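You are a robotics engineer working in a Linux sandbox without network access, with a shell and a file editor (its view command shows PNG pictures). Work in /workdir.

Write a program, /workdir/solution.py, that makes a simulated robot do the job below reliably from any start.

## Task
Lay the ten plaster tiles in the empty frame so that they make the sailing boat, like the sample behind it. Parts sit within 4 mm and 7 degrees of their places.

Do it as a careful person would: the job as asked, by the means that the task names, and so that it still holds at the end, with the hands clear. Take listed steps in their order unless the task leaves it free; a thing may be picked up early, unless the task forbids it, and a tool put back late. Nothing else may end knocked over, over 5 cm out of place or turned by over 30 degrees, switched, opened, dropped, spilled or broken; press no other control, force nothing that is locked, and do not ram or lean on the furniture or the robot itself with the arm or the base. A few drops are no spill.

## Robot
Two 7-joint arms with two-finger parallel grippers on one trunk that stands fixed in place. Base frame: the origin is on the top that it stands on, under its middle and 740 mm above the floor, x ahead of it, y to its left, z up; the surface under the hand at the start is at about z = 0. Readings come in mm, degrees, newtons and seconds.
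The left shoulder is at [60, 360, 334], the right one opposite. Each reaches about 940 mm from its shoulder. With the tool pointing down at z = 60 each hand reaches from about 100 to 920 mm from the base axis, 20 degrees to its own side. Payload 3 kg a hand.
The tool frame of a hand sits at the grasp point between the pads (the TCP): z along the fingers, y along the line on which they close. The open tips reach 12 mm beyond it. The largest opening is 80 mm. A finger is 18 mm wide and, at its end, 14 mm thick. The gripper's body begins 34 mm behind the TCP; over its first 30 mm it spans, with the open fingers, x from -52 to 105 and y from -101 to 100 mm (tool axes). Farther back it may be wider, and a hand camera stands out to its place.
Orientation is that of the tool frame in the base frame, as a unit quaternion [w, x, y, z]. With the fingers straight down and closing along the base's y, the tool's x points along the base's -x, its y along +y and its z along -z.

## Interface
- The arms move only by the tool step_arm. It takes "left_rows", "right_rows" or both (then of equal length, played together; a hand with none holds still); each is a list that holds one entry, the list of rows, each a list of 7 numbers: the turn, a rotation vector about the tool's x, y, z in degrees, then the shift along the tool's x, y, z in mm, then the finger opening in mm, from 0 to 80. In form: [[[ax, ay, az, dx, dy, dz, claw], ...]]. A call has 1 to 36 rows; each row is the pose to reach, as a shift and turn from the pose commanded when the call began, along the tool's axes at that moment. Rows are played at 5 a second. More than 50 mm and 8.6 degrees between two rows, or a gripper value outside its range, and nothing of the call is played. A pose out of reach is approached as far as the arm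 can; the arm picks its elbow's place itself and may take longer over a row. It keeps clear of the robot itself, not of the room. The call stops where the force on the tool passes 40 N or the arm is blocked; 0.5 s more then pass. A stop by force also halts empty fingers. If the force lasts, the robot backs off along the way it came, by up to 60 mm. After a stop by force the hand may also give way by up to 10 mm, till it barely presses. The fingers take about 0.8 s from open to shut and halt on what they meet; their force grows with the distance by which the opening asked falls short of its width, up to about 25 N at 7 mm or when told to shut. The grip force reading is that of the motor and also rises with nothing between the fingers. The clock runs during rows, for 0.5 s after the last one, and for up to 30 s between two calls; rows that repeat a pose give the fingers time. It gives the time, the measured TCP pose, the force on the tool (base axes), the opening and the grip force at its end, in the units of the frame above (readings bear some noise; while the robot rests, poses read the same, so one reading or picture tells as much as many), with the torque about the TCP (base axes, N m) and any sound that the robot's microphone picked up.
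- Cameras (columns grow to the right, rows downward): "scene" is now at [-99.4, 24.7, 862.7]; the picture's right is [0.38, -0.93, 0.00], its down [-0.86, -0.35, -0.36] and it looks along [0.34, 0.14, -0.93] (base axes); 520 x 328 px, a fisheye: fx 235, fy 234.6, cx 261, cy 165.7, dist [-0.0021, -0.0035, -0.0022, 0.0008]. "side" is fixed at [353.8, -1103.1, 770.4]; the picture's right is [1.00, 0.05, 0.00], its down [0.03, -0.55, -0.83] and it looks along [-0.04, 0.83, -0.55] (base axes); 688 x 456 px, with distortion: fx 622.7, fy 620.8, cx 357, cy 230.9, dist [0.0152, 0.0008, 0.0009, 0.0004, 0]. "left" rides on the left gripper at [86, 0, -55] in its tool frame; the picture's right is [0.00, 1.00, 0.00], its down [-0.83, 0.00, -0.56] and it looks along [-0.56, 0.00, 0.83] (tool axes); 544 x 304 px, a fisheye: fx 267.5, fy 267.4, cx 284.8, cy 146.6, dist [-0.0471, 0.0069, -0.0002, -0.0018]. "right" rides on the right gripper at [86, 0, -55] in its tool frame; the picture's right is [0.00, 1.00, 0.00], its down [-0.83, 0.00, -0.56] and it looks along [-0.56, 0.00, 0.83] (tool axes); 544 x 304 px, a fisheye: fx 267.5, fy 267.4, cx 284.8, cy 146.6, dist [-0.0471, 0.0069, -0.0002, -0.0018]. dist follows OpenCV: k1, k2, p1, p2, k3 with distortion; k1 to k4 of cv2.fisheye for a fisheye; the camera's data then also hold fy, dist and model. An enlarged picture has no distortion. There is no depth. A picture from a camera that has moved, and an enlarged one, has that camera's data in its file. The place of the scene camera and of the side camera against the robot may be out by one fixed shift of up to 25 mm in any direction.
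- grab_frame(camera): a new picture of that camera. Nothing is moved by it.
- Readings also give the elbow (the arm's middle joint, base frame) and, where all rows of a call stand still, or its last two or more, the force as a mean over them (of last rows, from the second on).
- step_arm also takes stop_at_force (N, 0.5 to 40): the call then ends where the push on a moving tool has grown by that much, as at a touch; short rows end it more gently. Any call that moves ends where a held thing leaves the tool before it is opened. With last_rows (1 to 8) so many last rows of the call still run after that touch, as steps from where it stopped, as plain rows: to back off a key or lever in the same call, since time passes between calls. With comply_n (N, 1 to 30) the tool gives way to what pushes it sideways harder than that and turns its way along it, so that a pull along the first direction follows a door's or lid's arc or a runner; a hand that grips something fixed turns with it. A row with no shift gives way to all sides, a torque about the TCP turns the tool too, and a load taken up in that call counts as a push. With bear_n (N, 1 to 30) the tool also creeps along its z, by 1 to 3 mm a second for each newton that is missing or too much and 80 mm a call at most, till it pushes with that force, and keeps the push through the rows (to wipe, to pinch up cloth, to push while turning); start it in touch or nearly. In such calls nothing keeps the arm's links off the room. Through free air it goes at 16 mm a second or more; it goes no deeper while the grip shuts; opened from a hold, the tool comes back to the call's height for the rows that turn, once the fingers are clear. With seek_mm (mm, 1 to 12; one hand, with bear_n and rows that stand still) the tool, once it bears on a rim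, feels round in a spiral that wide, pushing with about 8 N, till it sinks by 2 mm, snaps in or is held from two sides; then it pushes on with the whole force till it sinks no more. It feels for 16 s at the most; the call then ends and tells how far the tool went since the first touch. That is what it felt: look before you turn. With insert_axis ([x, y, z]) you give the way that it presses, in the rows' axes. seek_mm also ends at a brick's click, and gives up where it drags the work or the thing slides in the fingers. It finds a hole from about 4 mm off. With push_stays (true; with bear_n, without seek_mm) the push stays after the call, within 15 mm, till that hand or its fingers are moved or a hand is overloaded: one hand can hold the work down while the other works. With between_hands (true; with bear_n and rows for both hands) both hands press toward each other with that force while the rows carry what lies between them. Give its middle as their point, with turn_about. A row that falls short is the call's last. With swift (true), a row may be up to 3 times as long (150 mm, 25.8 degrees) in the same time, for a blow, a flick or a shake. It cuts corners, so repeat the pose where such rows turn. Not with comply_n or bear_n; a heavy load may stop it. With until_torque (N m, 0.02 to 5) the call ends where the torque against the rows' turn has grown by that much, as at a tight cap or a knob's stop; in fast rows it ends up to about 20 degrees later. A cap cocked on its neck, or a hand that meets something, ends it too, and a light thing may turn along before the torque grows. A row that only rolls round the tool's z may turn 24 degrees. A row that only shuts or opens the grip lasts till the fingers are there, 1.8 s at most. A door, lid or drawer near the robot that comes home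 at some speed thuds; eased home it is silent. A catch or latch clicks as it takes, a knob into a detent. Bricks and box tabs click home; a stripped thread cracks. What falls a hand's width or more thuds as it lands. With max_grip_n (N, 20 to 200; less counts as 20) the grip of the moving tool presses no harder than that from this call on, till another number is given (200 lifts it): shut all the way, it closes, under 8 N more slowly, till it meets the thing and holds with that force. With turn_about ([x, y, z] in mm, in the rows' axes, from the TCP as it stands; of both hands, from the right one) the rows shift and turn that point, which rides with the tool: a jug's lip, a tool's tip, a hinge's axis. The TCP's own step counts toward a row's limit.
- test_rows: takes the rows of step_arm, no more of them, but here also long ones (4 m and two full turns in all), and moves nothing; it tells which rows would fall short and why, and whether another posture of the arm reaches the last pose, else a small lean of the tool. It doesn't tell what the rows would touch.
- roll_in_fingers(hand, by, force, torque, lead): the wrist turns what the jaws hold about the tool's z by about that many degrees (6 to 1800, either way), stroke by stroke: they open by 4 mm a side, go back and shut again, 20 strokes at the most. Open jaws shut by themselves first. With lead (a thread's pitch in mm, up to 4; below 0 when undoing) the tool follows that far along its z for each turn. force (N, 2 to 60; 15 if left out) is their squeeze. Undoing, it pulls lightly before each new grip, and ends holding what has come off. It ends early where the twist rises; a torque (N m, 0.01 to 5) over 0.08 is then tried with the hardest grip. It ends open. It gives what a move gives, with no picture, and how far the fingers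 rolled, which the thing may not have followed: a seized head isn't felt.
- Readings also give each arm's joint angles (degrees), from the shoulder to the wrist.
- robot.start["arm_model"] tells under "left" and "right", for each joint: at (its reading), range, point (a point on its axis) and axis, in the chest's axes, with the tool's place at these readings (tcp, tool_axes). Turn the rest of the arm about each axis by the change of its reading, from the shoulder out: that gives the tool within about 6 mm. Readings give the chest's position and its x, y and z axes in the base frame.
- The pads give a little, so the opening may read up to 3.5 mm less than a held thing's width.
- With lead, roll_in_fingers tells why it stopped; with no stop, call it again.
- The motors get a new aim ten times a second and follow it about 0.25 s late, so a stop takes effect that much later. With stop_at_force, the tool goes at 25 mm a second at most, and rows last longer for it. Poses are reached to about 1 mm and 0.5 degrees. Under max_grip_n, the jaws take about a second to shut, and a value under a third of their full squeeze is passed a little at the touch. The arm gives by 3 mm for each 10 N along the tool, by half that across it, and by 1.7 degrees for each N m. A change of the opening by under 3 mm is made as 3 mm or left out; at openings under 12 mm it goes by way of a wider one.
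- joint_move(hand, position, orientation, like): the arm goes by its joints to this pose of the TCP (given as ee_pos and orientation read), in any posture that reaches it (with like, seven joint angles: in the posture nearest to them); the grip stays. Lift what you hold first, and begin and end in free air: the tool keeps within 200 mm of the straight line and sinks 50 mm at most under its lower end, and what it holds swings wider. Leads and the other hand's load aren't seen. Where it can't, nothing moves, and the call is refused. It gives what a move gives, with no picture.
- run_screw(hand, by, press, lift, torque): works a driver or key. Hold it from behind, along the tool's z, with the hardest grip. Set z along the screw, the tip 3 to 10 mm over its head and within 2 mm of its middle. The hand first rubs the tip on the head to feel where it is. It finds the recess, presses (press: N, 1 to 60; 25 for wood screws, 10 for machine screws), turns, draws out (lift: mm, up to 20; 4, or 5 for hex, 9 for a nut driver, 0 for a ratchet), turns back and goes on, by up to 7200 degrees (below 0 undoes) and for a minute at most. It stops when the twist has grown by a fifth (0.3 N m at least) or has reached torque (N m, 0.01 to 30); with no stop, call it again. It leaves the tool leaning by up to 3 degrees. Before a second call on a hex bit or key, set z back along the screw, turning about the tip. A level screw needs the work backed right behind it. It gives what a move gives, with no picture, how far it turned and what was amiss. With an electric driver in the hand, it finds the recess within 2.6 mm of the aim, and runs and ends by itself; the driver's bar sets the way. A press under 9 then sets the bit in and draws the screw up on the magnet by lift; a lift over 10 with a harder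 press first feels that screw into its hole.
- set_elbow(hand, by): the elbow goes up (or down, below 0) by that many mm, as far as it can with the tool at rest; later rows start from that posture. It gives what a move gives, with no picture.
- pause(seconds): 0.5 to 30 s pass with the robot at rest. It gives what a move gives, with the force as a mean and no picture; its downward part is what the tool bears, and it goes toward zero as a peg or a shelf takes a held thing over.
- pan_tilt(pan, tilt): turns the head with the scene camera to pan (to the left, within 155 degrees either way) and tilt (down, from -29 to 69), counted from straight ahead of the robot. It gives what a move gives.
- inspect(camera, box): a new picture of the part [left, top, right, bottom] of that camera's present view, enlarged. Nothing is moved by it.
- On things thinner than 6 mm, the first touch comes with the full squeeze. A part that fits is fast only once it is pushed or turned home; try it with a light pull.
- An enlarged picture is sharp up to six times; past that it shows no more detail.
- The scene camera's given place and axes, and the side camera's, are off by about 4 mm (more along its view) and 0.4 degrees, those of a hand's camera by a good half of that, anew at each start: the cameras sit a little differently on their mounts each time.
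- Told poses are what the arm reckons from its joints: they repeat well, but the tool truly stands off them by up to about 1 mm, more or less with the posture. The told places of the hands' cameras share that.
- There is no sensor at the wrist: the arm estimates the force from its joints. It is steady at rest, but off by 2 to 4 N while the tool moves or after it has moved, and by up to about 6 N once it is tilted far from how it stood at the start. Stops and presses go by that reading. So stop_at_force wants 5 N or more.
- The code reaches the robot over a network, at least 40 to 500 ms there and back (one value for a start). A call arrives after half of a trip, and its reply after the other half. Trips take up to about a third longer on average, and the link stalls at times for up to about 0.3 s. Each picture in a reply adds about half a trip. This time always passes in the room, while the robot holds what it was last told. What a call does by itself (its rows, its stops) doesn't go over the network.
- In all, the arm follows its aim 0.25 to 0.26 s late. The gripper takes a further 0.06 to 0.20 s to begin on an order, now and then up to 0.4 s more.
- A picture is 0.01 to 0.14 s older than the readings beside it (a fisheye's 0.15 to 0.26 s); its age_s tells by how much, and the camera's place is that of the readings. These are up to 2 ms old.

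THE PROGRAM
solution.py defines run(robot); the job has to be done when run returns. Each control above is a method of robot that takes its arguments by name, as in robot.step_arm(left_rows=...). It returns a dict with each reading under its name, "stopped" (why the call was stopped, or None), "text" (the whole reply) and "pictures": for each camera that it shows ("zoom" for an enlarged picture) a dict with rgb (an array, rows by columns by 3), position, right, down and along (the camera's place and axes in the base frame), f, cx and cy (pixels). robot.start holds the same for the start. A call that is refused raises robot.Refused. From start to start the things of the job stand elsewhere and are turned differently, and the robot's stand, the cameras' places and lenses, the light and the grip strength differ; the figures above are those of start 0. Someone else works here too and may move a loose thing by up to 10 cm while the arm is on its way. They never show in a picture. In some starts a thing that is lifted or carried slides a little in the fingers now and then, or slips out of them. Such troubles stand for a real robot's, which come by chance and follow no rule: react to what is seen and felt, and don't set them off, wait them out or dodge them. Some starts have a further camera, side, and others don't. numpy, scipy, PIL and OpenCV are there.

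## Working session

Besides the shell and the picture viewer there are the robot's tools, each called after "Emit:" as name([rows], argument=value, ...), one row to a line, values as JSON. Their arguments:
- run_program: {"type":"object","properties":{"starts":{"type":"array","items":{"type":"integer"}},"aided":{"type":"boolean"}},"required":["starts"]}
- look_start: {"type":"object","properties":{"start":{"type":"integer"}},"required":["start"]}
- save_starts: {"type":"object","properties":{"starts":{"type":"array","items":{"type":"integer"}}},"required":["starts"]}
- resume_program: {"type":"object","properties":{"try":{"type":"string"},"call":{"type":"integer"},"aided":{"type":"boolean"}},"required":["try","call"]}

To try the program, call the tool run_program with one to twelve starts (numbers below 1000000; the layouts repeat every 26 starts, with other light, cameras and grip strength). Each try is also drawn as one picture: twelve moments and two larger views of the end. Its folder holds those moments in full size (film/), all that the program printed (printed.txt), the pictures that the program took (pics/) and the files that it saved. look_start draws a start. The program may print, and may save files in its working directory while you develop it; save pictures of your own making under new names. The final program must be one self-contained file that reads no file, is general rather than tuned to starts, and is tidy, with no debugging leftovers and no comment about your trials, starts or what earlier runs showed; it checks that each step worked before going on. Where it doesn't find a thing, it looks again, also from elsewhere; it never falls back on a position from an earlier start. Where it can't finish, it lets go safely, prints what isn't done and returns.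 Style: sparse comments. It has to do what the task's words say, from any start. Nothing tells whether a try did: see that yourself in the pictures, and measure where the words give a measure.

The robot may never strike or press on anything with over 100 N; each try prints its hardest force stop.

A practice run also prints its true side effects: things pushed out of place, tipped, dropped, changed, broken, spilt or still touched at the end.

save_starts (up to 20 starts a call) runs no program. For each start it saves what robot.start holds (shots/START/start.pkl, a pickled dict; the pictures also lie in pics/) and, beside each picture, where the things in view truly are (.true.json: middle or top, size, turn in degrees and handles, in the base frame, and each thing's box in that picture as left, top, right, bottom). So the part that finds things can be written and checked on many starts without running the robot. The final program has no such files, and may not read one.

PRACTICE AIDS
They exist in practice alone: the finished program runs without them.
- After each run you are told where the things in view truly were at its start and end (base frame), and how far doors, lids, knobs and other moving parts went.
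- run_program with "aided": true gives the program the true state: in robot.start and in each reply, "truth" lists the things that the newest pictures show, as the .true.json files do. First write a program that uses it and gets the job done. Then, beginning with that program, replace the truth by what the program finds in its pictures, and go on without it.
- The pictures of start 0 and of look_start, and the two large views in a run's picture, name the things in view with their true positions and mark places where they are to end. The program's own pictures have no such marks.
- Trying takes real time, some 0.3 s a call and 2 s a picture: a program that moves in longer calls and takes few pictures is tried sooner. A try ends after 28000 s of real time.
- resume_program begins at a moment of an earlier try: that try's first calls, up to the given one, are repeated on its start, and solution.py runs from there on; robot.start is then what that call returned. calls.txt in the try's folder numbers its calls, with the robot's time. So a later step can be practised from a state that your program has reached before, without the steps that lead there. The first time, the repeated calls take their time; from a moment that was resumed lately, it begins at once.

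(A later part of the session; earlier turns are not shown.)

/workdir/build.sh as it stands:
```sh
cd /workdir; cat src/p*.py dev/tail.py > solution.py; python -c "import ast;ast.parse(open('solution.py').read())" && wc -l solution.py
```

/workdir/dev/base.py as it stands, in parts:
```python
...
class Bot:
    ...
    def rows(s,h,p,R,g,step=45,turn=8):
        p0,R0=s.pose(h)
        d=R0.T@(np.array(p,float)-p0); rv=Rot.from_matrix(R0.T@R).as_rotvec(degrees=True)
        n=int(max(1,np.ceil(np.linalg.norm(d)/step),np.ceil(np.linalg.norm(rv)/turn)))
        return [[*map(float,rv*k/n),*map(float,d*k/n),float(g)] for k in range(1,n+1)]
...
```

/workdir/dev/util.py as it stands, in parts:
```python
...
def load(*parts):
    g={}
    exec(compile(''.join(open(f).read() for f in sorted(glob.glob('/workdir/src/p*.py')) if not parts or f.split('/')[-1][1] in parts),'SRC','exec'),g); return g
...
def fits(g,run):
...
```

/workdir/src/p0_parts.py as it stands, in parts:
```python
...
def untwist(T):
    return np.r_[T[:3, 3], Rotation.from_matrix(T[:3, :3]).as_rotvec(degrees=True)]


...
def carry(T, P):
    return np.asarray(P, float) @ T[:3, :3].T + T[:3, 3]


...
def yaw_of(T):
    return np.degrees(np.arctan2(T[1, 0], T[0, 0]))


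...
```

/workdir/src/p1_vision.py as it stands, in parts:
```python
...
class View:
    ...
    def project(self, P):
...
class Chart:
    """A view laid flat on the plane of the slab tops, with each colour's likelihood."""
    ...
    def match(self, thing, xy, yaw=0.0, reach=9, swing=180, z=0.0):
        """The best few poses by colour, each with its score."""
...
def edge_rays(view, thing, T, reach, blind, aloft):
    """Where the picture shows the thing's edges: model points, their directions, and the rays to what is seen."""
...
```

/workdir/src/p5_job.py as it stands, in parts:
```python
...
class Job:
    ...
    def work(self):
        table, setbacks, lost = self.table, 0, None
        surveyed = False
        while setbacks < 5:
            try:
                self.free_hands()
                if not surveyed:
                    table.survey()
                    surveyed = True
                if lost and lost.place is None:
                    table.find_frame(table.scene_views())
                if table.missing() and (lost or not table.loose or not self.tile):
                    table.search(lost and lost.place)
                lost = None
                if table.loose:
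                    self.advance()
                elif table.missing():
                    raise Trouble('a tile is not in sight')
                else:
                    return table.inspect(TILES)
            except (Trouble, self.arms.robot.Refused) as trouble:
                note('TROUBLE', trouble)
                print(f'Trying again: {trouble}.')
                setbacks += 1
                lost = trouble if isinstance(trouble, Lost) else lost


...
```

```bash
cd /workdir; sed -i 's/while setbacks < 5:/while setbacks < 8:/' src/p5_job.py; sh build.sh; ls runs/019_start2 runs/019_start2/film | head -40
```

```text
1562 solution.py
runs/019_start2:
calls.txt
film
film.png
fits.pkl
log.txt
pics
printed.txt
solution.py

runs/019_start2/film:
00_0s.png
01_24s.png
02_48s.png
03_86s.png
04_111s.png
05_139s.png
06_173s.png
07_219s.png
08_272s.png
09_377s.png
10_470s.png
11_560s.png
```

Emit:
run_program(starts=[29,30,31,39,34,35])

```text
start 29: the program ran to its end; ended at 517 s after 351 calls; force stops 0; side effects: none; picture: runs/022_start29/film.png
truly, at the start (base frame, mm): plaque frame middle [277.0, -44.0, 12.0], turned -100.0 degrees; sea tile middle [398.0, 349.0, 12.0], turned 96.0 degrees; sea tile middle [445.0, -254.0, 12.0], turned -111.0 degrees; wave tile middle [468.0, -357.0, 12.0], turned 131.0 degrees; wave tile middle [130.0, 250.0, 12.0], turned -120.0 degrees; hull tile middle [114.0, -211.0, 12.0], turned 118.0 degrees; sail tile middle [357.0, -215.0, 12.0], turned 84.0 degrees; sail tile middle [368.0, 130.0, 12.0], turned -159.0 degrees; sky tile middle [210.0, -290.0, 12.0], turned -58.0 degrees; sky tile middle [514.0, 258.0, 12.0], turned -71.0 degrees; sky tile middle [266.0, 167.0, 12.0], turned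 -9.0 degrees; sample plaque middle [562.0, -19.0, 93.0], turned -82.0 degrees; art brush middle [703.0, -475.0, 125.0], turned 5.0 degrees; art brush middle [710.0, -485.0, 126.0], turned 8.0 degrees; art brush middle [695.0, -508.0, 126.0], turned -72.0 degrees; art brush middle [705.0, -502.0, 126.0], turned -41.0 degrees
truly, at the end (base frame, mm): plaque frame middle [277.0, -44.0, 12.0], turned -100.0 degrees; sea tile middle [236.0, 6.0, 26.0], turned -100.0 degrees; sea tile middle [224.0, -71.0, 26.0], turned -100.0 degrees; wave tile middle [265.0, 21.0, 26.0], turned -101.0 degrees; wave tile middle [247.0, -101.0, 26.0], turned -99.0 degrees; hull tile middle [114.0, -211.0, 12.0], turned 118.0 degrees; sail tile middle [357.0, -215.0, 12.0], turned 84.0 degrees; sail tile middle [368.0, 130.0, 12.0], turned -159.0 degrees; sky tile middle [298.0, 9.0, 26.0], turned -100.0 degrees; sky tile middle [329.0, -13.0, 26.0], turned -100.0 degrees; sky tile middle [298.0, -96.0, 26.0], turned -100.0 degrees
Trying again: the hull tile is not where it was.
Trying again: the hull tile is not where it was.
Trying again: the hull tile is not where it was.
Trying again: the hull tile is not where it was.
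Trying again: the hull tile is not where it was.
Trying again: the hull tile is not where it was.
Trying again: the hull tile is not where it was.
Trying again: the hull tile is not where it was.
Not laid: hull tile, heart sail tile, flower sail tile.

start 30: the program ran to its end; ended at 807 s after 531 calls; force stops 0; side effects: none; picture: runs/022_start30/film.png
truly, at the start (base frame, mm): plaque frame middle [301.0, 76.0, 12.0], turned -76.0 degrees; sea tile middle [182.0, 309.0, 12.0], turned 60.0 degrees; sea tile middle [390.0, -135.0, 12.0], turned -81.0 degrees; wave tile middle [275.0, -258.0, 12.0], turned 166.0 degrees; wave tile middle [374.0, 318.0, 12.0], turned -149.0 degrees; hull tile middle [134.0, -116.0, 12.0], turned 47.0 degrees; sail tile middle [311.0, -130.0, 12.0], turned 79.0 degrees; sail tile middle [468.0, 197.0, 12.0], turned -151.0 degrees; sky tile middle [175.0, -267.0, 12.0], turned 152.0 degrees; sky tile middle [459.0, 441.0, 12.0], turned -167.0 degrees; sky tile middle [288.0, 260.0, 12.0], turned 3.0 degrees; sample plaque middle [546.0, 4.0, 93.0], turned -97.0 degrees; art brush middle [703.0, -375.0, 125.0], turned 5.0 degrees; art brush middle [710.0, -385.0, 126.0], turned 8.0 degrees; art brush middle [705.0, -402.0, 126.0], turned -41.0 degrees; art brush middle [695.0, -408.0, 126.0], turned -72.0 degrees
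truly, at the end (base frame, mm): plaque frame middle [300.0, 76.0, 12.0], turned -76.0 degrees; sea tile middle [242.0, 104.0, 26.0], turned -76.0 degrees; sea tile middle [262.0, 29.0, 26.0], turned -76.0 degrees; wave tile middle [261.0, 128.0, 26.0], turned -76.0 degrees; wave tile middle [298.0, 14.0, 26.0], turned -75.0 degrees; hull tile middle [280.0, 71.0, 26.0], turned -75.0 degrees; sail tile middle [319.0, 105.0, 26.0], turned -76.0 degrees; sail tile middle [333.0, 50.0, 26.0], turned -75.0 degrees; sky tile middle [297.0, 133.0, 26.0], turned -76.0 degrees; sky tile middle [335.0, 126.0, 26.0], turned -75.0 degrees; sky tile middle [340.0, 37.0, 26.0], turned -76.0 degrees
Trying again: a tile does not sit right.
Trying again: the star wave tile is not where it was.
Trying again: the star wave tile is not where it was.
Trying again: a tile does not sit right.
Trying again: the shell wave tile is not where it was.
Trying again: the shell wave tile is not where it was.
Trying again: the shell wave tile is not where it was.
Trying again: a tile does not sit right.
Not laid: shell wave tile, star wave tile, hull tile, heart sail tile.

start 31: the program ran to its end; ended at 692 s after 580 calls; force stops 2, the hardest at 40 N; side effects: none; picture: runs/022_start31/film.png
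truly, at the start (base frame, mm): plaque frame middle [272.0, -29.0, 12.0], turned 17.0 degrees; sea tile middle [308.0, 335.0, 12.0], turned 112.0 degrees; sea tile middle [442.0, -196.0, 12.0], turned -70.0 degrees; wave tile middle [300.0, -379.0, 12.0], turned 140.0 degrees; wave tile middle [158.0, 278.0, 12.0], turned -92.0 degrees; hull tile middle [152.0, -246.0, 12.0], turned 106.0 degrees; sail tile middle [298.0, -202.0, 12.0], turned 27.0 degrees; sail tile middle [408.0, 186.0, 12.0], turned -88.0 degrees; sky tile middle [223.0, -380.0, 12.0], turned 58.0 degrees; sky tile middle [409.0, 335.0, 12.0], turned -93.0 degrees; sky tile middle [188.0, 177.0, 12.0], turned 27.0 degrees; sample plaque middle [555.0, 114.0, 93.0], turned -71.0 degrees; art brush middle [703.0, -475.0, 125.0], turned 5.0 degrees; art brush middle [695.0, -508.0, 126.0], turned -72.0 degrees; art brush middle [710.0, -485.0, 126.0], turned 8.0 degrees; art brush middle [705.0, -502.0, 126.0], turned -41.0 degrees
truly, at the end (base frame, mm): plaque frame middle [271.0, -30.0, 12.0], turned 17.0 degrees; sea tile middle [246.0, -89.0, 26.0], turned 17.0 degrees; sea tile middle [320.0, -64.0, 26.0], turned 17.0 degrees; wave tile middle [219.0, -70.0, 26.0], turned 17.0 degrees; wave tile middle [336.0, -31.0, 26.0], turned 18.0 degrees; hull tile middle [278.0, -50.0, 26.0], turned 17.0 degrees; sail tile middle [241.0, -14.0, 26.0], turned 17.0 degrees; sail tile middle [296.0, 4.0, 26.0], turned 17.0 degrees; sky tile middle [215.0, -36.0, 26.0], turned 17.0 degrees; sky tile middle [221.0, 2.0, 26.0], turned 17.0 degrees; sky tile middle [308.0, 12.0, 26.0], turned 17.0 degrees
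Trying again: the white-fish sea tile is not where it was.
Trying again: the tile is not seen in the fingers.
Trying again: the arm does not get there.
Trying again: the fingers did not close on the relief.
Trying again: a tile does not sit right.
Trying again: a tile does not sit right.
Trying again: a tile does not sit right.
Trying again: a tile does not sit right.
Not laid: white-fish sea tile.

start 39: the program ran to its end; ended at 708 s after 548 calls; force stops 0; side effects: none; picture: runs/022_start39/film.png
truly, at the start (base frame, mm): plaque frame middle [276.0, 108.0, 12.0], turned -80.0 degrees; sea tile middle [325.0, 443.0, 12.0], turned 86.0 degrees; sea tile middle [503.0, -58.0, 12.0], turned -81.0 degrees; wave tile middle [489.0, -169.0, 12.0], turned 93.0 degrees; wave tile middle [255.0, 449.0, 12.0], turned -91.0 degrees; hull tile middle [222.0, -171.0, 12.0], turned 78.0 degrees; sail tile middle [330.0, -143.0, 12.0], turned 24.0 degrees; sail tile middle [448.0, 338.0, 12.0], turned 151.0 degrees; sky tile middle [241.0, -315.0, 12.0], turned 8.0 degrees; sky tile middle [413.0, 483.0, 12.0], turned 52.0 degrees; sky tile middle [227.0, 311.0, 12.0], turned -54.0 degrees; sample plaque middle [572.0, 158.0, 93.0], turned -118.0 degrees; paint box middle [690.0, 500.0, 8.0], turned -86.0 degrees; art brush middle [703.0, -375.0, 125.0], turned 5.0 degrees; art brush middle [710.0, -385.0, 126.0], turned 8.0 degrees; art brush middle [695.0, -408.0, 126.0], turned -72.0 degrees
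truly, at the end (base frame, mm): plaque frame middle [275.0, 108.0, 12.0], turned -80.0 degrees; sea tile middle [218.0, 140.0, 26.0], turned -80.0 degrees; sea tile middle [234.0, 63.0, 26.0], turned -80.0 degrees; wave tile middle [240.0, 164.0, 26.0], turned -80.0 degrees; wave tile middle [265.0, 43.0, 26.0], turned -80.0 degrees; hull tile middle [253.0, 102.0, 26.0], turned -79.0 degrees; sail tile middle [295.0, 133.0, 26.0], turned -80.0 degrees; sail tile middle [305.0, 80.0, 26.0], turned -80.0 degrees; sky tile middle [275.0, 165.0, 26.0], turned -80.0 degrees; sky tile middle [312.0, 155.0, 26.0], turned -79.0 degrees; sky tile middle [312.0, 66.0, 26.0], turned -80.0 degrees
Trying again: a tile does not sit right.
Trying again: a tile does not sit right.
Trying again: the tile is not seen in the fingers.
Trying again: the heart sail tile is not where it was.
All ten tiles are laid.

start 34: the program ran to its end; ended at 523 s after 292 calls; force stops 0; side effects: none; picture: runs/022_start34/film.png
truly, at the start (base frame, mm): plaque frame middle [292.0, 78.0, 12.0], turned -16.0 degrees; sea tile middle [331.0, 388.0, 12.0], turned 92.0 degrees; sea tile middle [461.0, -98.0, 12.0], turned -81.0 degrees; wave tile middle [370.0, -211.0, 12.0], turned 124.0 degrees; wave tile middle [264.0, 463.0, 12.0], turned -145.0 degrees; hull tile middle [216.0, -166.0, 12.0], turned 80.0 degrees; sail tile middle [345.0, -85.0, 12.0], turned 57.0 degrees; sail tile middle [386.0, 296.0, 12.0], turned -92.0 degrees; sky tile middle [155.0, -262.0, 12.0], turned -1.0 degrees; sky tile middle [403.0, 433.0, 12.0], turned -86.0 degrees; sky tile middle [222.0, 273.0, 12.0], turned 4.0 degrees; sample plaque middle [598.0, 85.0, 93.0], turned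 -105.0 degrees; paint box middle [690.0, 500.0, 8.0], turned -86.0 degrees; art brush middle [703.0, -375.0, 125.0], turned 5.0 degrees; art brush middle [710.0, -385.0, 126.0], turned 8.0 degrees; art brush middle [705.0, -402.0, 126.0], turned -41.0 degrees
truly, at the end (base frame, mm): plaque frame middle [292.0, 78.0, 12.0], turned -16.0 degrees; sea tile middle [331.0, 388.0, 12.0], turned 92.0 degrees; sea tile middle [461.0, -98.0, 12.0], turned -81.0 degrees; wave tile middle [370.0, -211.0, 12.0], turned 124.0 degrees; wave tile middle [264.0, 463.0, 12.0], turned -145.0 degrees; hull tile middle [216.0, -166.0, 12.0], turned 80.0 degrees; sail tile middle [345.0, -85.0, 12.0], turned 57.0 degrees; sail tile middle [386.0, 296.0, 12.0], turned -92.0 degrees; sky tile middle [155.0, -262.0, 12.0], turned -1.0 degrees; sky tile middle [403.0, 433.0, 12.0], turned -86.0 degrees; sky tile middle [222.0, 273.0, 12.0], turned 4.0 degrees
Trying again: the right camera gives no steady view of the frame.
Trying again: the right camera gives no steady view of the frame.
Trying again: the right camera gives no steady view of the frame.
Trying again: the right camera gives no steady view of the frame.
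Trying again: the right camera gives no steady view of the frame.
Trying again: the right camera gives no steady view of the frame.
Trying again: the right camera gives no steady view of the frame.
Trying again: the right camera gives no steady view of the frame.
Not laid: orange-fish sea tile, white-fish sea tile, shell wave tile, star wave tile, hull tile, small-cloud sky tile, large-cloud sky tile, sun sky tile, heart sail tile, flower sail tile.

start 35: the program ran to its end; ended at 445 s after 235 calls; force stops 0; side effects: none; picture: runs/022_start35/film.png
truly, at the start (base frame, mm): plaque frame middle [288.0, 188.0, 12.0], turned -76.0 degrees; sea tile middle [420.0, 509.0, 12.0], turned 67.0 degrees; sea tile middle [423.0, 59.0, 12.0], turned 90.0 degrees; wave tile middle [338.0, -189.0, 12.0], turned 128.0 degrees; wave tile middle [351.0, 564.0, 12.0], turned -89.0 degrees; hull tile middle [144.0, 30.0, 12.0], turned 86.0 degrees; sail tile middle [257.0, -53.0, 12.0], turned -103.0 degrees; sail tile middle [496.0, 318.0, 12.0], turned -173.0 degrees; sky tile middle [151.0, -178.0, 12.0], turned -6.0 degrees; sky tile middle [506.0, 460.0, 12.0], turned -112.0 degrees; sky tile middle [215.0, 392.0, 12.0], turned -28.0 degrees; sample plaque middle [547.0, 85.0, 93.0], turned -88.0 degrees; art brush middle [703.0, -275.0, 125.0], turned 5.0 degrees; art brush middle [710.0, -286.0, 126.0], turned 8.0 degrees; art brush middle [705.0, -303.0, 126.0], turned -41.0 degrees; art brush middle [695.0, -309.0, 126.0], turned -72.0 degrees
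truly, at the end (base frame, mm): plaque frame middle [288.0, 188.0, 12.0], turned -76.0 degrees; sea tile middle [230.0, 216.0, 26.0], turned -76.0 degrees; sea tile middle [250.0, 143.0, 26.0], turned -76.0 degrees; wave tile middle [249.0, 241.0, 26.0], turned -76.0 degrees; wave tile middle [351.0, 564.0, 12.0], turned -89.0 degrees; hull tile middle [144.0, 30.0, 12.0], turned 86.0 degrees; sail tile middle [257.0, -53.0, 12.0], turned -103.0 degrees; sail tile middle [496.0, 318.0, 12.0], turned -173.0 degrees; sky tile middle [262.0, -181.0, 12.0], turned -50.0 degrees; sky tile middle [506.0, 460.0, 12.0], turned -112.0 degrees; sky tile middle [215.0, 392.0, 12.0], turned -28.0 degrees; sample plaque middle [547.0, 85.0, 93.0], turned -88.0 degrees
Trying again: there is no free way.
Trying again: there is no free way to the side.
Trying again: there is no free way to the side.
Trying again: there is no free way to the side.
Trying again: there is no free way to the side.
Trying again: there is no free way to the side.
Trying again: there is no free way to the side.
Trying again: there is no free way to the side.
The hands are not back at the sides: there is no free way to the side.
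Not laid: star wave tile, hull tile, small-cloud sky tile, large-cloud sky tile, sun sky tile, heart sail tile, flower sail tile.
```

```bash
cd /workdir; d=runs/022_start29; grep -n -A7 'plan hull' $d/log.txt | sed 's/  */ /g' | cut -c1-170 | head -12; echo; d=runs/022_start34; sed 's/  */ /g' $d/log.txt | cut -c1-170 | head -8; echo; d=runs/022_start35; grep -B8 -A3 -m1 TROUBLE $d/log.txt | sed 's/  */ /g' | cut -c1-190
```

```text
136:[248 p76 333s] plan hull tile left 90 -22.0 [ 52.66 30.41 28.95 125.91 18.99 21.99 -92. ] [ 225. -210. 0.]
137-[254 p77 346s] look hull tile 0.29 [ 0.85 -0.43 0.01 0.01 -0. -0.24]
138-[255 p78 346s] look hull tile 0.26 [ 1.54 -0.78 -0.02 -0. -0. 0. ]
139-[255 p78 346s] TROUBLE the hull tile is not where it was
140-[264 p80 361s] locate hull tile 0.78 [np.float64(0.77), np.float64(0.77), np.float64(0.77), np.float64(0.78)] [ 113.73 -212.89 -0.36 1.06 1.32 117.68] 1.41
141:[264 p80 361s] plan hull tile left 90 -22.0 [ 52.65 30.54 28.97 125.69 18.73 22.17 -92. ] [ 225. -210. 0.]
142-[268 p81 371s] look hull tile 0.28 [ 1.87 -0.96 0.05 0.01 -0. 0.09]
143-[269 p82 371s] look hull tile 0.23 [ 2.19 -1.06 -0.05 -0. 0. 0.2 ]
144-[269 p82 371s] TROUBLE the hull tile is not where it was
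145-[281 p84 394s] locate hull tile 0.67 [np.float64(0.77), np.float64(0.78), np.float64(0.77), np.float64(0.77)] [ 114. -212.6 0.08 0.94 0.93 117.71] 1.1
146:[281 p84 394s] plan hull tile left 90 -22.0 [ 52.57 30.52 29.01 125.75 18.73 22.14 -92. ] [ 225. -210. 0.]
147-[284 p85 400s] look hull tile 0.28 [ 1.56 -0.39 0.07 0.01 -0. -0. ]

[12 p6 11s] scene frame 0.81
[25 p9 38s] calibrated left [ 1.4 0.33 0.69 0.03 -0.02 0.17 0.99 -1.55 -0.17] 0.65 3
[38 p12 64s] calibrated right [-2.97 0.53 6.12 -0.25 -1.11 1.49 -1.08 -0.38 -1.77] 8.38 3
[38 p12 64s] TROUBLE the right camera gives no steady view of the frame
[48 p16 76s] scene frame 0.81
[61 p19 102s] calibrated left [ 1.42 0.34 0.56 0.05 -0.01 0.13 0.28 -0.18 0.02] 0.71 3
[74 p22 128s] calibrated right [-2.78 0.57 5.7 -0.25 -0.96 1.24 -0.81 -0.14 -1.48] 7.8 3
[74 p22 128s] TROUBLE the right camera gives no steady view of the frame

[190 p56 344s] grip 29.6 30.85 [-0. -0.15 -0.3 0.09 0.08 0.17] [1.9, -1.9, -1.1]
[191 p57 344s] gripped 0.99 [-0.42 -1.1 -0.02 -0.01 -0. 0.04] [0.27 0.29 0.27 0.3 0.27 0.44] 1
[195 p58 350s] held 0.91 0.52 [ 0.07 0.36 0.77 0.05 -0.46 -0.4 ] h0 0.91
[197 p58 356s] STOPPED step_arm stopped in row 10 (left hand): the force on the tool changed by as much as was asked; the commanded pose now l
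[200 p58 360s] plan small-cloud sky tile right 180 0.0 [ 156.25 52.31 -83.88 169.73 88.1 51.93 -140. ] [285.6 249.97 14.09]
[208 p59 376s] look small-cloud sky tile 0.88 [ 0.77 -0.64 -0.09 0. 0. 0.4 ]
[211 p59 383s] grip 15.2 16.21 [-0.04 0.11 0.1 -0.1 0.05 -0.03] [0.6, 2.0, 0.2]
[212 p60 383s] gripped 1.0 [ 0.17 0.39 -0.03 -0.05 -0.09 -0.48] [0.25 0.2 0.29 0.29 0.28 0.44] 1
[213 p60 386s] TROUBLE there is no free way
[219 p60 398s] plan large-cloud sky tile left 0 0.0 [ 26.5 19.54 -34.98 142.99 28.83 23.43 -146. ] [323.77 242.15 14.02]
[221 p60 402s] TROUBLE there is no free way to the side
[221 p60 402s] plan large-cloud sky tile left 180 0.0 [ 26.5 19.54 -34.98 142.99 28.83 23.43 34. ] [323.77 242.15 14.02]
```

```bash
cd /workdir; cat t14.py; cat mont.py; python - <<'E'
from dev.util import *
ims=[cv2.imread(glob.glob(f'runs/022_start29/pics/{n:03d}_*.png')[0]) for n in (77,78)]+[cv2.imread(glob.glob(f'runs/022_start34/pics/{n:03d}_*.png')[0]) for n in (10,11,12)]
print([i.shape for i in ims])
ims=[cv2.resize(i,(600,int(600*i.shape[0]/i.shape[1]))) for i in ims]
H=max(i.shape[0] for i in ims); ims=[cv2.copyMakeBorder(i,0,H-i.shape[0],0,0,0) for i in ims]; ims.append(ims[0]*0)
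cv2.imwrite('v.png',np.vstack([np.hstack(ims[:2]+ims[5:]),np.hstack(ims[2:5])]))
E
```

```text
from dev.util import *
g=load(); globals().update({k:v for k,v in g.items() if not k.startswith('__')})
ims=[]
for a in sys.argv[1:]:
  run,n=a.split(':')
  for r in fits(g,run):
    if r['n']!=int(n): continue
    vs=r['get'](); v=vs[0]
    T,s,d=fit(vs,r['obj'],r['T0'],r['spread'],r['reaches'],r['blind'],r['pinch'])
    print(a,r['thing'],round(s,2),untwist(np.linalg.inv(r['T0'])@T))
    k=170/np.percentile(v.rgb,75)
    b=cv2.resize(np.uint8(np.clip(v.rgb*k,0,255))[:,:,::-1],None,fx=2,fy=2,interpolation=cv2.INTER_CUBIC)
    th=r['obj']; own=[(T,th.knob,14,24)] if r['thing']>=0 else []
    e=edge_rays(v,th,T,r['reaches'][-1],r['blind']+own,r['aloft'])
    if e:
        X,D,rays,eyes,noise,good=e[:6]
        uv=v.project(carry(T,X))
        for p,q,ok in zip(uv,v.project(eyes+rays*100),good):
            cv2.circle(b,tuple(int(round(x)) for x in (p+.5)*2-.5),2,(0,255,0),-1)
            cv2.circle(b,tuple(int(round(x)) for x in (q+.5)*2-.5),2,(0,0,255) if ok else (255,0,0),-1)
        c=(uv.min(0)+uv.max(0)); h=np.ptp(uv,axis=0).max()+50
        b=b[max(0,int(c[1]-h)):int(c[1]+h),max(0,int(c[0]-h)):int(c[0]+h)]
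    ims.append(b); break
mont(ims,min(len(ims),3),800 if len(ims)<3 else 620)
import sys,cv2,numpy as np
def mont(files,cols,size,out='/workdir/v.png'):
    ims=[]
    for f in files:
        im=cv2.imread(f) if isinstance(f,str) else f
        s=size/max(im.shape[:2]); im=cv2.resize(im,None,fx=s,fy=s,interpolation=cv2.INTER_AREA)
        o=np.zeros((size,size,3),np.uint8); o[:im.shape[0],:im.shape[1]]=im[:size,:size]
        if isinstance(f,str): cv2.putText(o,f.split('/')[-1][:-4],(3,12),0,.4,(0,255,0),1)
        ims.append(o)
    while len(ims)%cols: ims.append(np.zeros_like(ims[0]))
    cv2.imwrite(out,np.vstack([np.hstack(ims[i:i+cols]) for i in range(0,len(ims),cols)]))
if __name__=='__main__': mont(sys.argv[3:],int(sys.argv[1]),int(sys.argv[2]))Traceback (most recent call last):
  File "<stdin>", line 2, in <module>
IndexError: list index out of range
```

View /workdir/v.png

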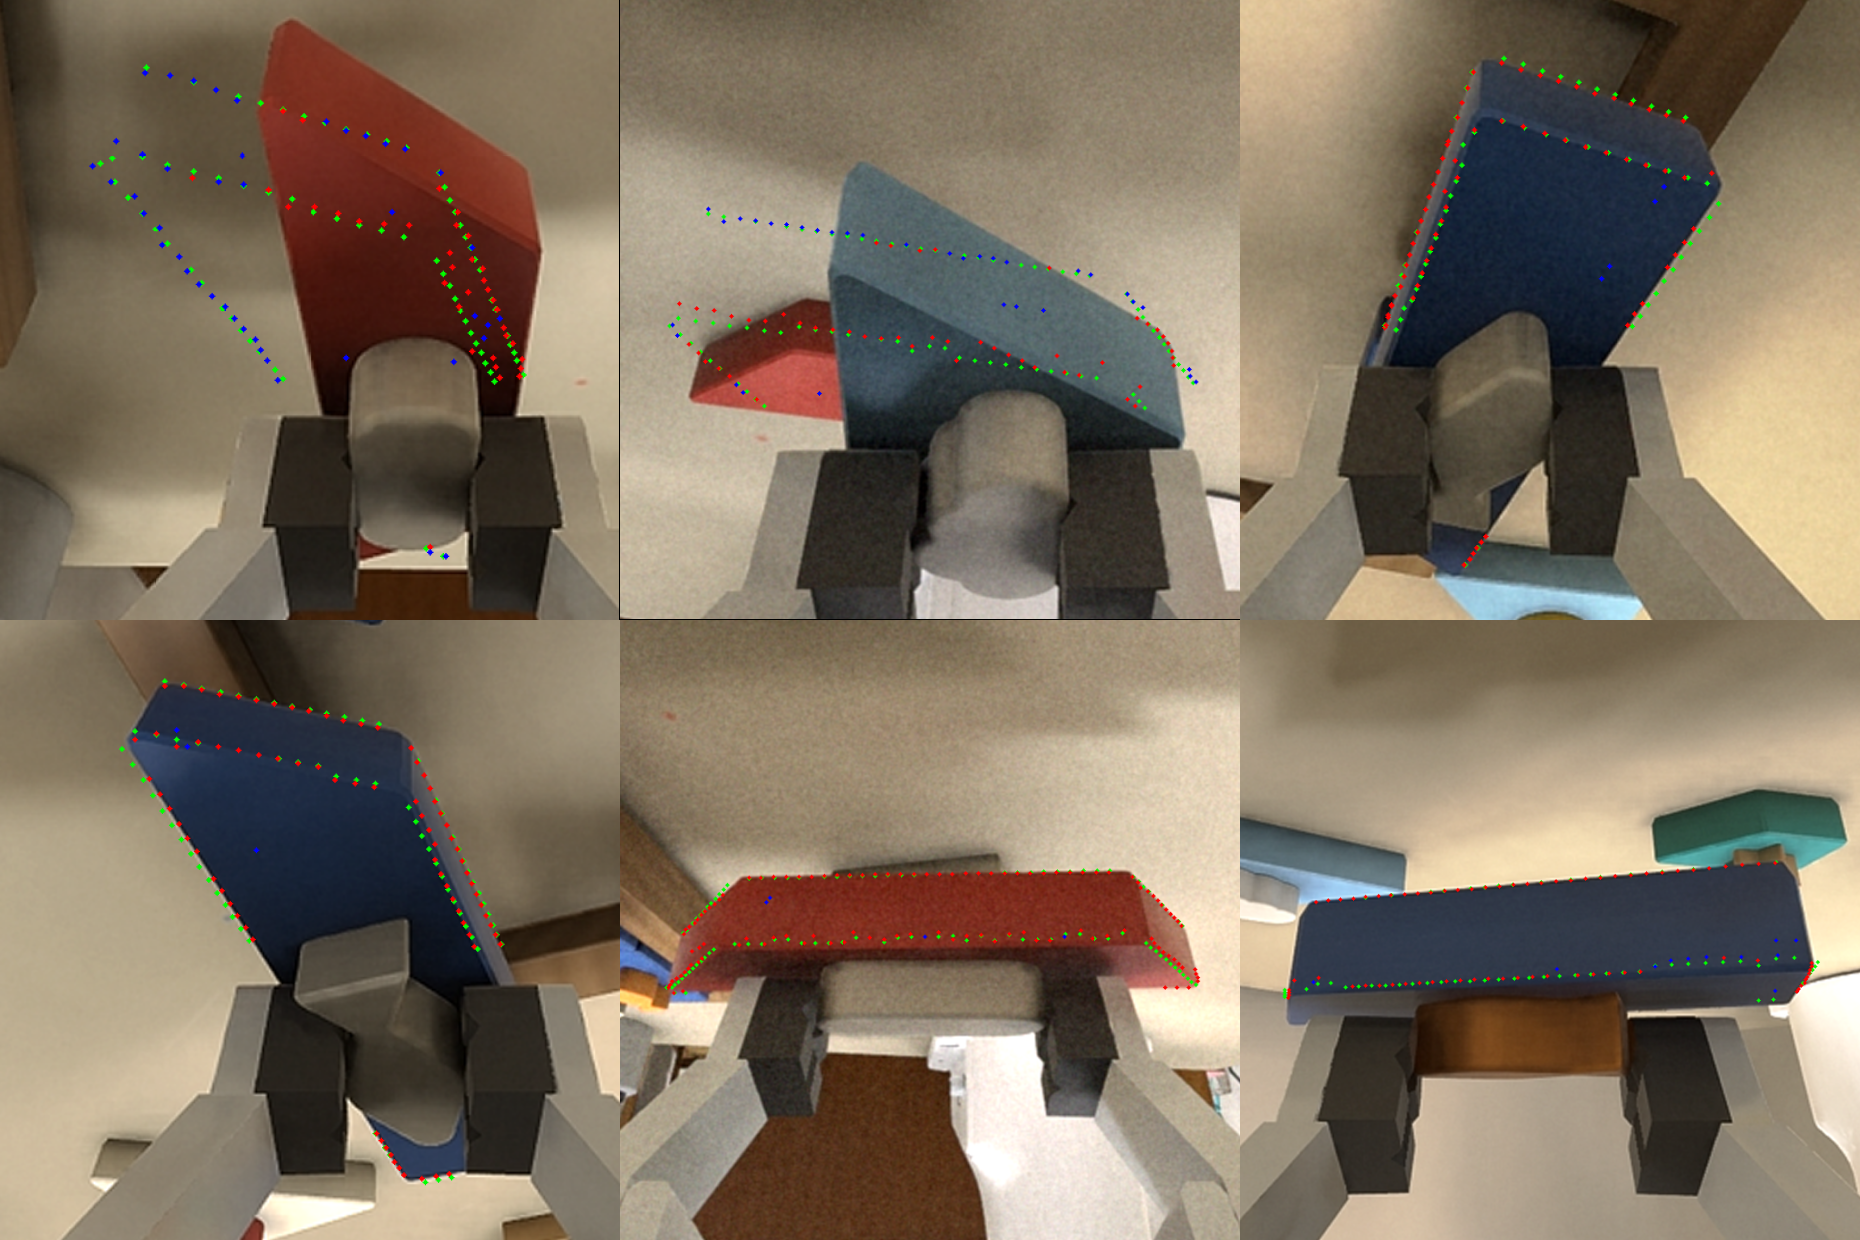

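```bash
cd /workdir; ls runs/022_start29/pics | grep png | tr '\n' ' ' | cut -c1-900; echo; ls runs/022_start34/pics | grep png | tr '\n' ' ' | cut -c1-600; df -h . | tail -1
```

```text
000_left.png 000_right.png 000_scene.png 000_side.png 001_left.png 002_right.png 010_scene.png 011_zoom.png 012_zoom.png 013_zoom.png 018_zoom.png 023_zoom.png 027_zoom.png 035_zoom.png 040_zoom.png 047_zoom.png 051_zoom.png 056_zoom.png 062_zoom.png 063_right.png 066_zoom.png 067_right.png 074_zoom.png 075_right.png 083_zoom.png 088_zoom.png 093_zoom.png 094_left.png 096_zoom.png 097_left.png 104_zoom.png 105_left.png 112_zoom.png 117_zoom.png 123_zoom.png 124_right.png 126_zoom.png 127_right.png 134_zoom.png 135_right.png 142_zoom.png 147_zoom.png 153_zoom.png 154_left.png 156_zoom.png 157_left.png 164_zoom.png 165_left.png 170_zoom.png 175_zoom.png 180_zoom.png 181_left.png 183_zoom.png 184_left.png 191_zoom.png 192_left.png 199_zoom.png 203_zoom.png 208_zoom.png 219_zoom.png 223_zoom.png 229_zoom.png 230_right.png 232_zoom.png 233_right.png 239_zoom.png 240_right.png 248_zoom.png 249

000_left.png 000_right.png 000_scene.png 000_side.png 001_left.png 002_right.png 011_scene.png 012_zoom.png 013_zoom.png 014_zoom.png 019_zoom.png 024_zoom.png 031_zoom.png 039_zoom.png 044_zoom.png 048_zoom.png 057_scene.png 058_zoom.png 059_zoom.png 060_zoom.png 065_zoom.png 070_zoom.png 077_zoom.png 085_zoom.png 090_zoom.png 093_zoom.png 102_scene.png 103_zoom.png 104_zoom.png 105_zoom.png 109_zoom.png 115_zoom.png 121_zoom.png 128_zoom.png 133_zoom.png 136_zoom.png 144_scene.png 145_zoom.png 146_zoom.png 147_zoom.png 151_zoom.png 156_zoom.png 162_zoom.png 169_zoom.png 173_zoom.png 177_zoom
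/dev/vda        252G  2.3G   79G   3% /
```

```bash
cd /workdir; cat > pv.py <<'E'
import sys,glob,cv2,numpy as np
def sheet(ims,cols=3,w=480,out='/workdir/v.png'):
    ims=[cv2.resize(i,None,fx=min(w/i.shape[1],w*.8/i.shape[0]),fy=min(w/i.shape[1],w*.8/i.shape[0]),interpolation=cv2.INTER_AREA) for i in ims]
    cols=min(cols,len(ims)); rows=[]
    for k in range(0,len(ims),cols):
        r=ims[k:k+cols]; H=max(i.shape[0] for i in r); o=np.zeros((H,cols*w,3),np.uint8)
        for j,i in enumerate(r): o[:i.shape[0],j*w:j*w+i.shape[1]]=i[:,:w]
        rows.append(o)
    cv2.imwrite(out,np.vstack(rows))
if __name__=='__main__':
    ims=[]
    for a in sys.argv[1:]:
        run,ns=a.split(':')
        for n in ns.split(','):
            im=cv2.imread(glob.glob(f'/workdir/runs/{run}/pics/{int(n):03d}_*.png')[0]); cv2.putText(im,n,(3,18),0,.7,(0,255,0),2); ims.append(im)
    sheet(ims)
E
python pv.py 022_start29:254,255 022_start34:39,44,48; grep -c . runs/022_start34/calls.txt; sed -n '1,12p' runs/022_start34/calls.txt | cut -c1-150
```

```text
292
1 0.2 s grab_frame
2 0.6 s grab_frame
3 2.4 s step_arm
4 4.4 s joint_move
5 6.0 s step_arm
6 8.2 s joint_move
7 9.7 s pan_tilt
8 11.1 s pause
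9 11.5 s grab_frame
10 12.0 s inspect
11 12.5 s inspect
12 12.9 s inspect
```

View /workdir/v.png

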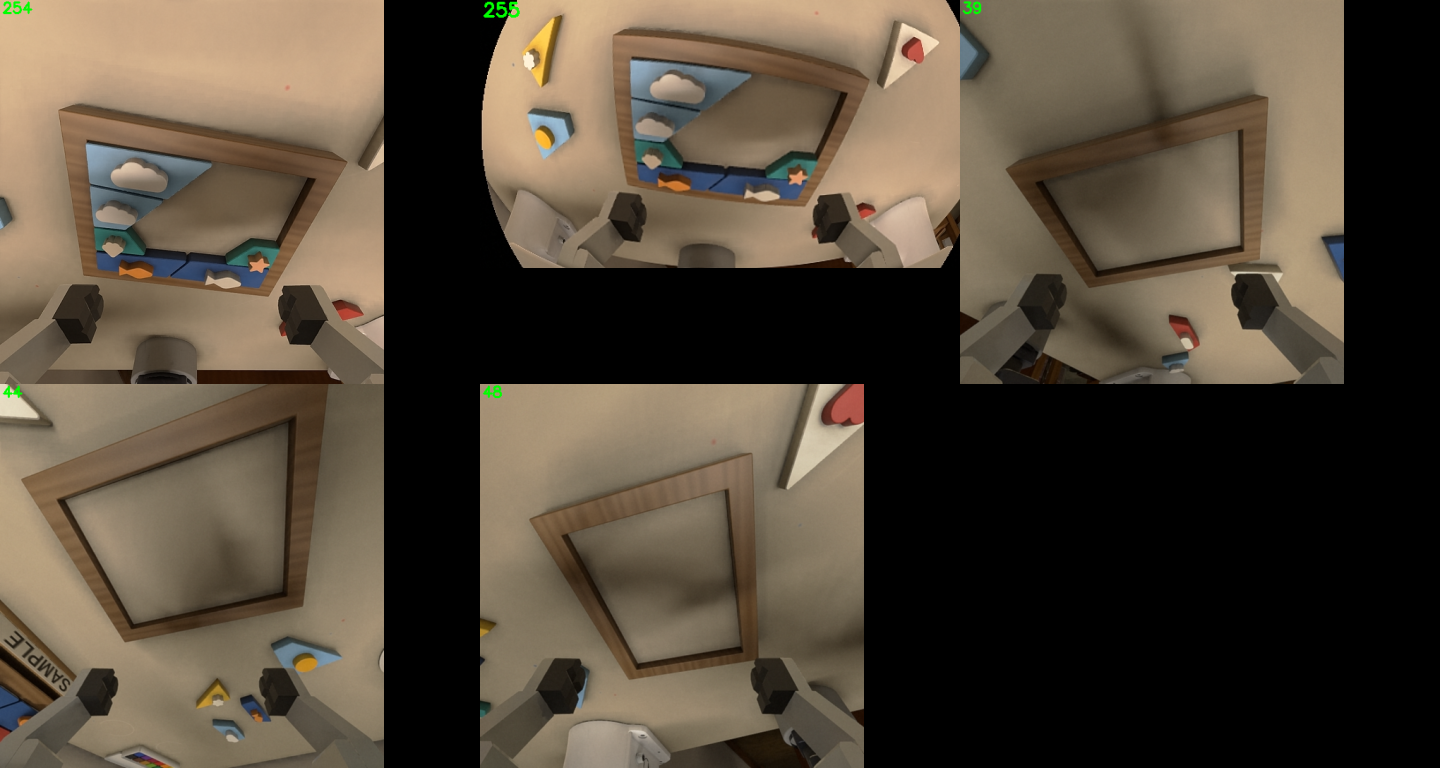

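```bash
cd /workdir; cat > t22.py <<'E'
from dev.util import *
from pv import sheet
g=load(); globals().update({k:v for k,v in g.items() if not k.startswith('__')})
ims=[]
for a in sys.argv[1:]:
  run,ns=a.split(':'); ns=ns.split(','); R=list(fits(g,run))
  for n in ns:
    n,_,th=n.partition('/')
    rs=[r for r in R if r['n']==int(n) and (th=='' or r['thing']==int(th))]
    for r in rs: print(run,n,r['thing'],round(r['out'][1],2),untwist(r['T0']).round(1),'->',untwist(r['out'][0]).round(1))
    r=max(rs,key=lambda r:r['out'][1]); T=r['out'][0]; th=r['obj']
    for v in r['get']():
      k=170/np.percentile(v.rgb,75)
      b=cv2.resize(np.uint8(np.clip(v.rgb*k,0,255))[:,:,::-1],None,fx=2,fy=2,interpolation=cv2.INTER_CUBIC)
      own=[(T,th.knob,14,24)] if r['thing']>=0 else []
      e=edge_rays(v,th,T,r['reaches'][-1],r['blind']+own,r['aloft'])
      if e:
        X,D,rays,eyes,noise,good=e[:6]; uv=v.project(carry(T,X))
        for p,q,ok in zip(uv,v.project(eyes+rays*100),good):
            cv2.circle(b,tuple(int(round(x)) for x in (p+.5)*2-.5),2,(0,255,0),-1)
            cv2.circle(b,tuple(int(round(x)) for x in (q+.5)*2-.5),2,(0,0,255) if ok else (255,0,0),-1)
        c=(uv.min(0)+uv.max(0)); h=np.ptp(uv,axis=0).max()+60
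        b=b[max(0,int(c[1]-h*.85)):int(c[1]+h*.85),max(0,int(c[0]-h)):int(c[0]+h)]
      ims.append(b)
sheet(ims,3,520)
E
python - <<'E'
import pickle
print(sorted({r['n'] for r in pickle.load(open('/workdir/runs/022_start34/fits.pkl','rb'))})[:7])
E
python t22.py 022_start29:254,255 022_start34:38
```

```text
[16, 20, 25, 31, 35, 38, 52]
022_start29 254 4 0.8 [ 113.9 -212.     0.     0.     0.   117.9] -> [ 113.8 -211.     0.     0.     0.   117.7]
022_start29 254 4 0.8 [ 113.9 -212.     0.     0.     0.   117.9] -> [ 113.8 -211.     0.     0.     0.   117.7]
022_start29 255 4 0.77 [ 113.9 -211.     0.     0.     0.   117.9] -> [ 113.8 -210.3   -0.     0.    -0.   117.9]
022_start29 255 4 0.79 [ 113.9 -212.     0.     0.     0.   117.9] -> [ 113.8 -210.3   -0.     0.    -0.   117.9]
022_start29 255 4 0.21 [ 120.7 -251.     0.     0.     0.    53.3] -> [ 119.4 -253.3    0.     0.    -0.    53.4]
022_start34 38 -1 1.0 [296.   80.3   0.    0.    0.  164.2] -> [297.2  76.3   4.4  -0.5   0.1 164.3]
```

```bash
cd /workdir; python t22.py 022_start29:254,255 022_start34:31,35,38 | tail -4
```

```text
022_start34 31 -1 0.46 [234.7  96.5   0.    0.    0.  163.8] -> [231.7  98.2   2.7  -0.3   0.4 164.4]
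022_start34 35 -1 0.74 [301.5  70.7   0.    0.    0.  164.2] -> [307.7  67.9   4.4   0.3   0.1 164.4]
022_start34 35 -1 1.0 [292.5  77.4   0.    0.    0.  164.2] -> [292.   72.3   4.4   0.3   0.2 164.4]
022_start34 38 -1 1.0 [296.   80.3   0.    0.    0.  164.2] -> [297.2  76.3   4.4  -0.5   0.1 164.3]
```

View /workdir/v.png

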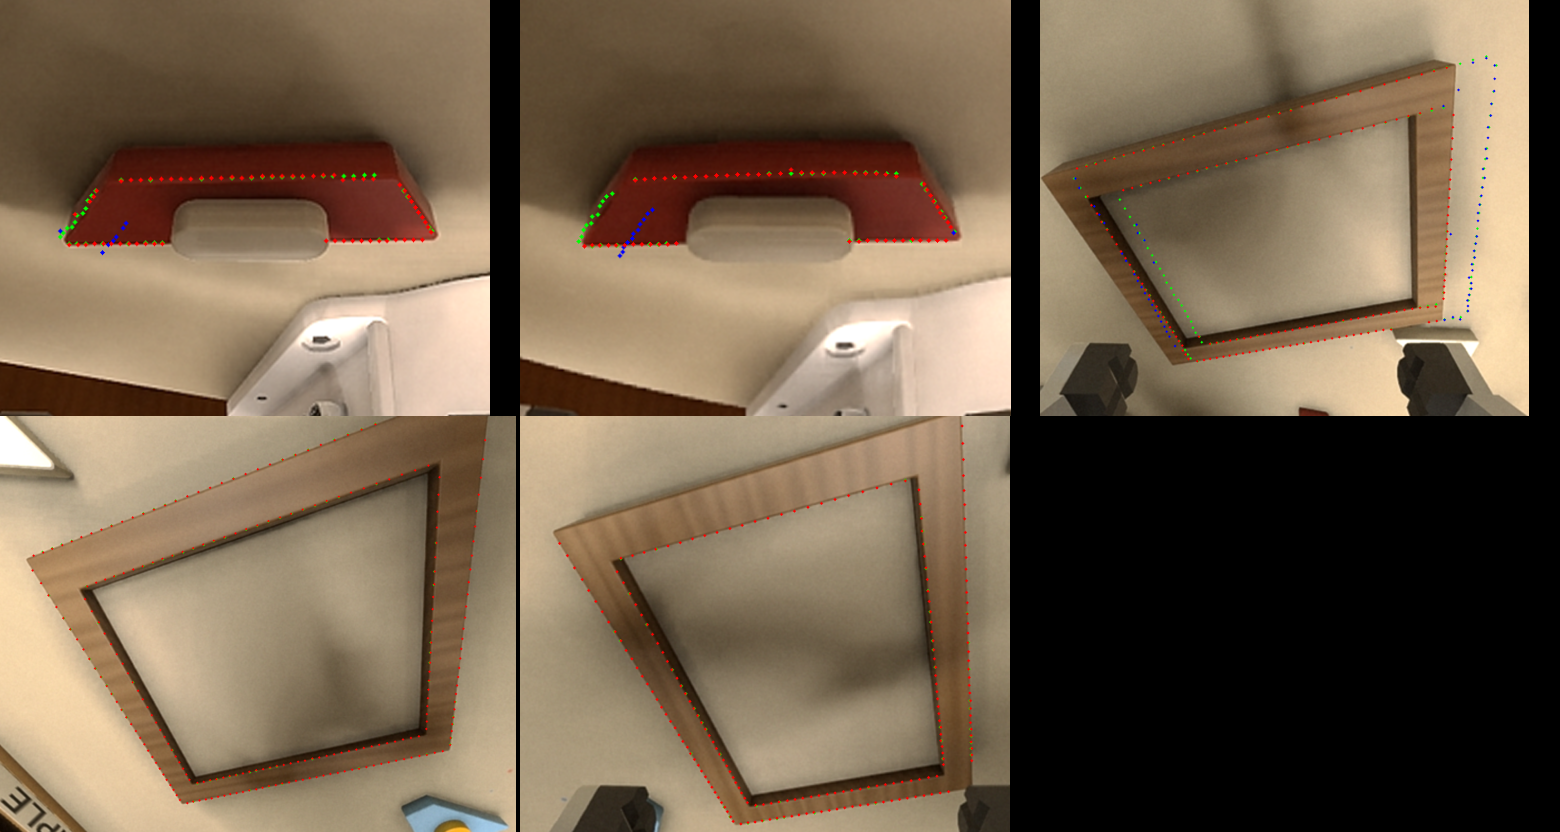

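```bash
cd /workdir; python t22.py 022_start34:31 | head; cat > t23.py <<'E'
from dev.util import *
from pv import sheet
g=load(); globals().update({k:v for k,v in g.items() if not k.startswith('__')})
r=[r for r in fits(g,'022_start34') if r['n']==31][0]; v=r['get']()[0]
xy=np.array([292,78.]); ch=Chart(v,xy-210,xy+210,2.0,r['blind'])
for sh in product((-45,0,45),repeat=2): print(sh,[(round(s,2),T[:2,3].round(),round(yaw_of(T))) for s,T in ch.match(Frame,xy+sh,164,24,25)])
sheet([np.uint8(ch.rgb[...,::-1]),np.uint8(ch.ground[...,::-1]),np.uint8(np.dstack([ch.maps['wood'],ch.maps['table'],ch.maps['peach']])*255)],3,400)
E
python t23.py
```

```text
022_start34 31 -1 0.71 [305.   75.5   0.    0.    0.  163.8] -> [309.5  77.4   4.4  -0.3  -0.5 164.4]
022_start34 31 -1 0.7 [274.7  84.9   0.    0.    0.  163.8] -> [275.   85.6   2.   -0.3   1.1 164.5]
022_start34 31 -1 0.51 [326.   70.2   0.    0.    0.  163.8] -> [325.5  72.    3.   -0.2   0.5 164.4]
022_start34 31 -1 0.41 [359.4  61.2   0.    0.    0.  163.8] -> [361.1  62.1   3.1  -0.1   0.5 164.4]
022_start34 31 -1 0.46 [234.7  96.5   0.    0.    0.  163.8] -> [231.7  98.2   2.7  -0.3   0.4 164.4]
(-45, -45) [(np.float64(0.17), array([274.,  54.]), 136), (np.float64(0.16), array([275.,  58.]), -170), (np.float64(0.16), array([275.,  32.]), 164)]
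(-45, 0) [(np.float64(0.35), array([267.,  87.]), 164)]
(-45, 45) [(np.float64(0.31), array([235.,  96.]), 164)]
(0, -45) [(np.float64(0.18), array([300.,  58.]), -178), (np.float64(0.19), array([293.,  61.]), 148)]
(0, 0) [(np.float64(0.4), array([305.,  77.]), 164)]
(0, 45) [(np.float64(0.2), array([300.,  96.]), 151), (np.float64(0.2), array([299.,  96.]), -176)]
(45, -45) [(np.float64(0.32), array([360.,  61.]), 164)]
(45, 0) [(np.float64(0.36), array([310.,  75.]), 165), (np.float64(0.19), array([310.,  99.]), 136)]
(45, 45) [(np.float64(0.19), array([313., 102.]), 139), (np.float64(0.17), array([316.,  95.]), -171)]
```

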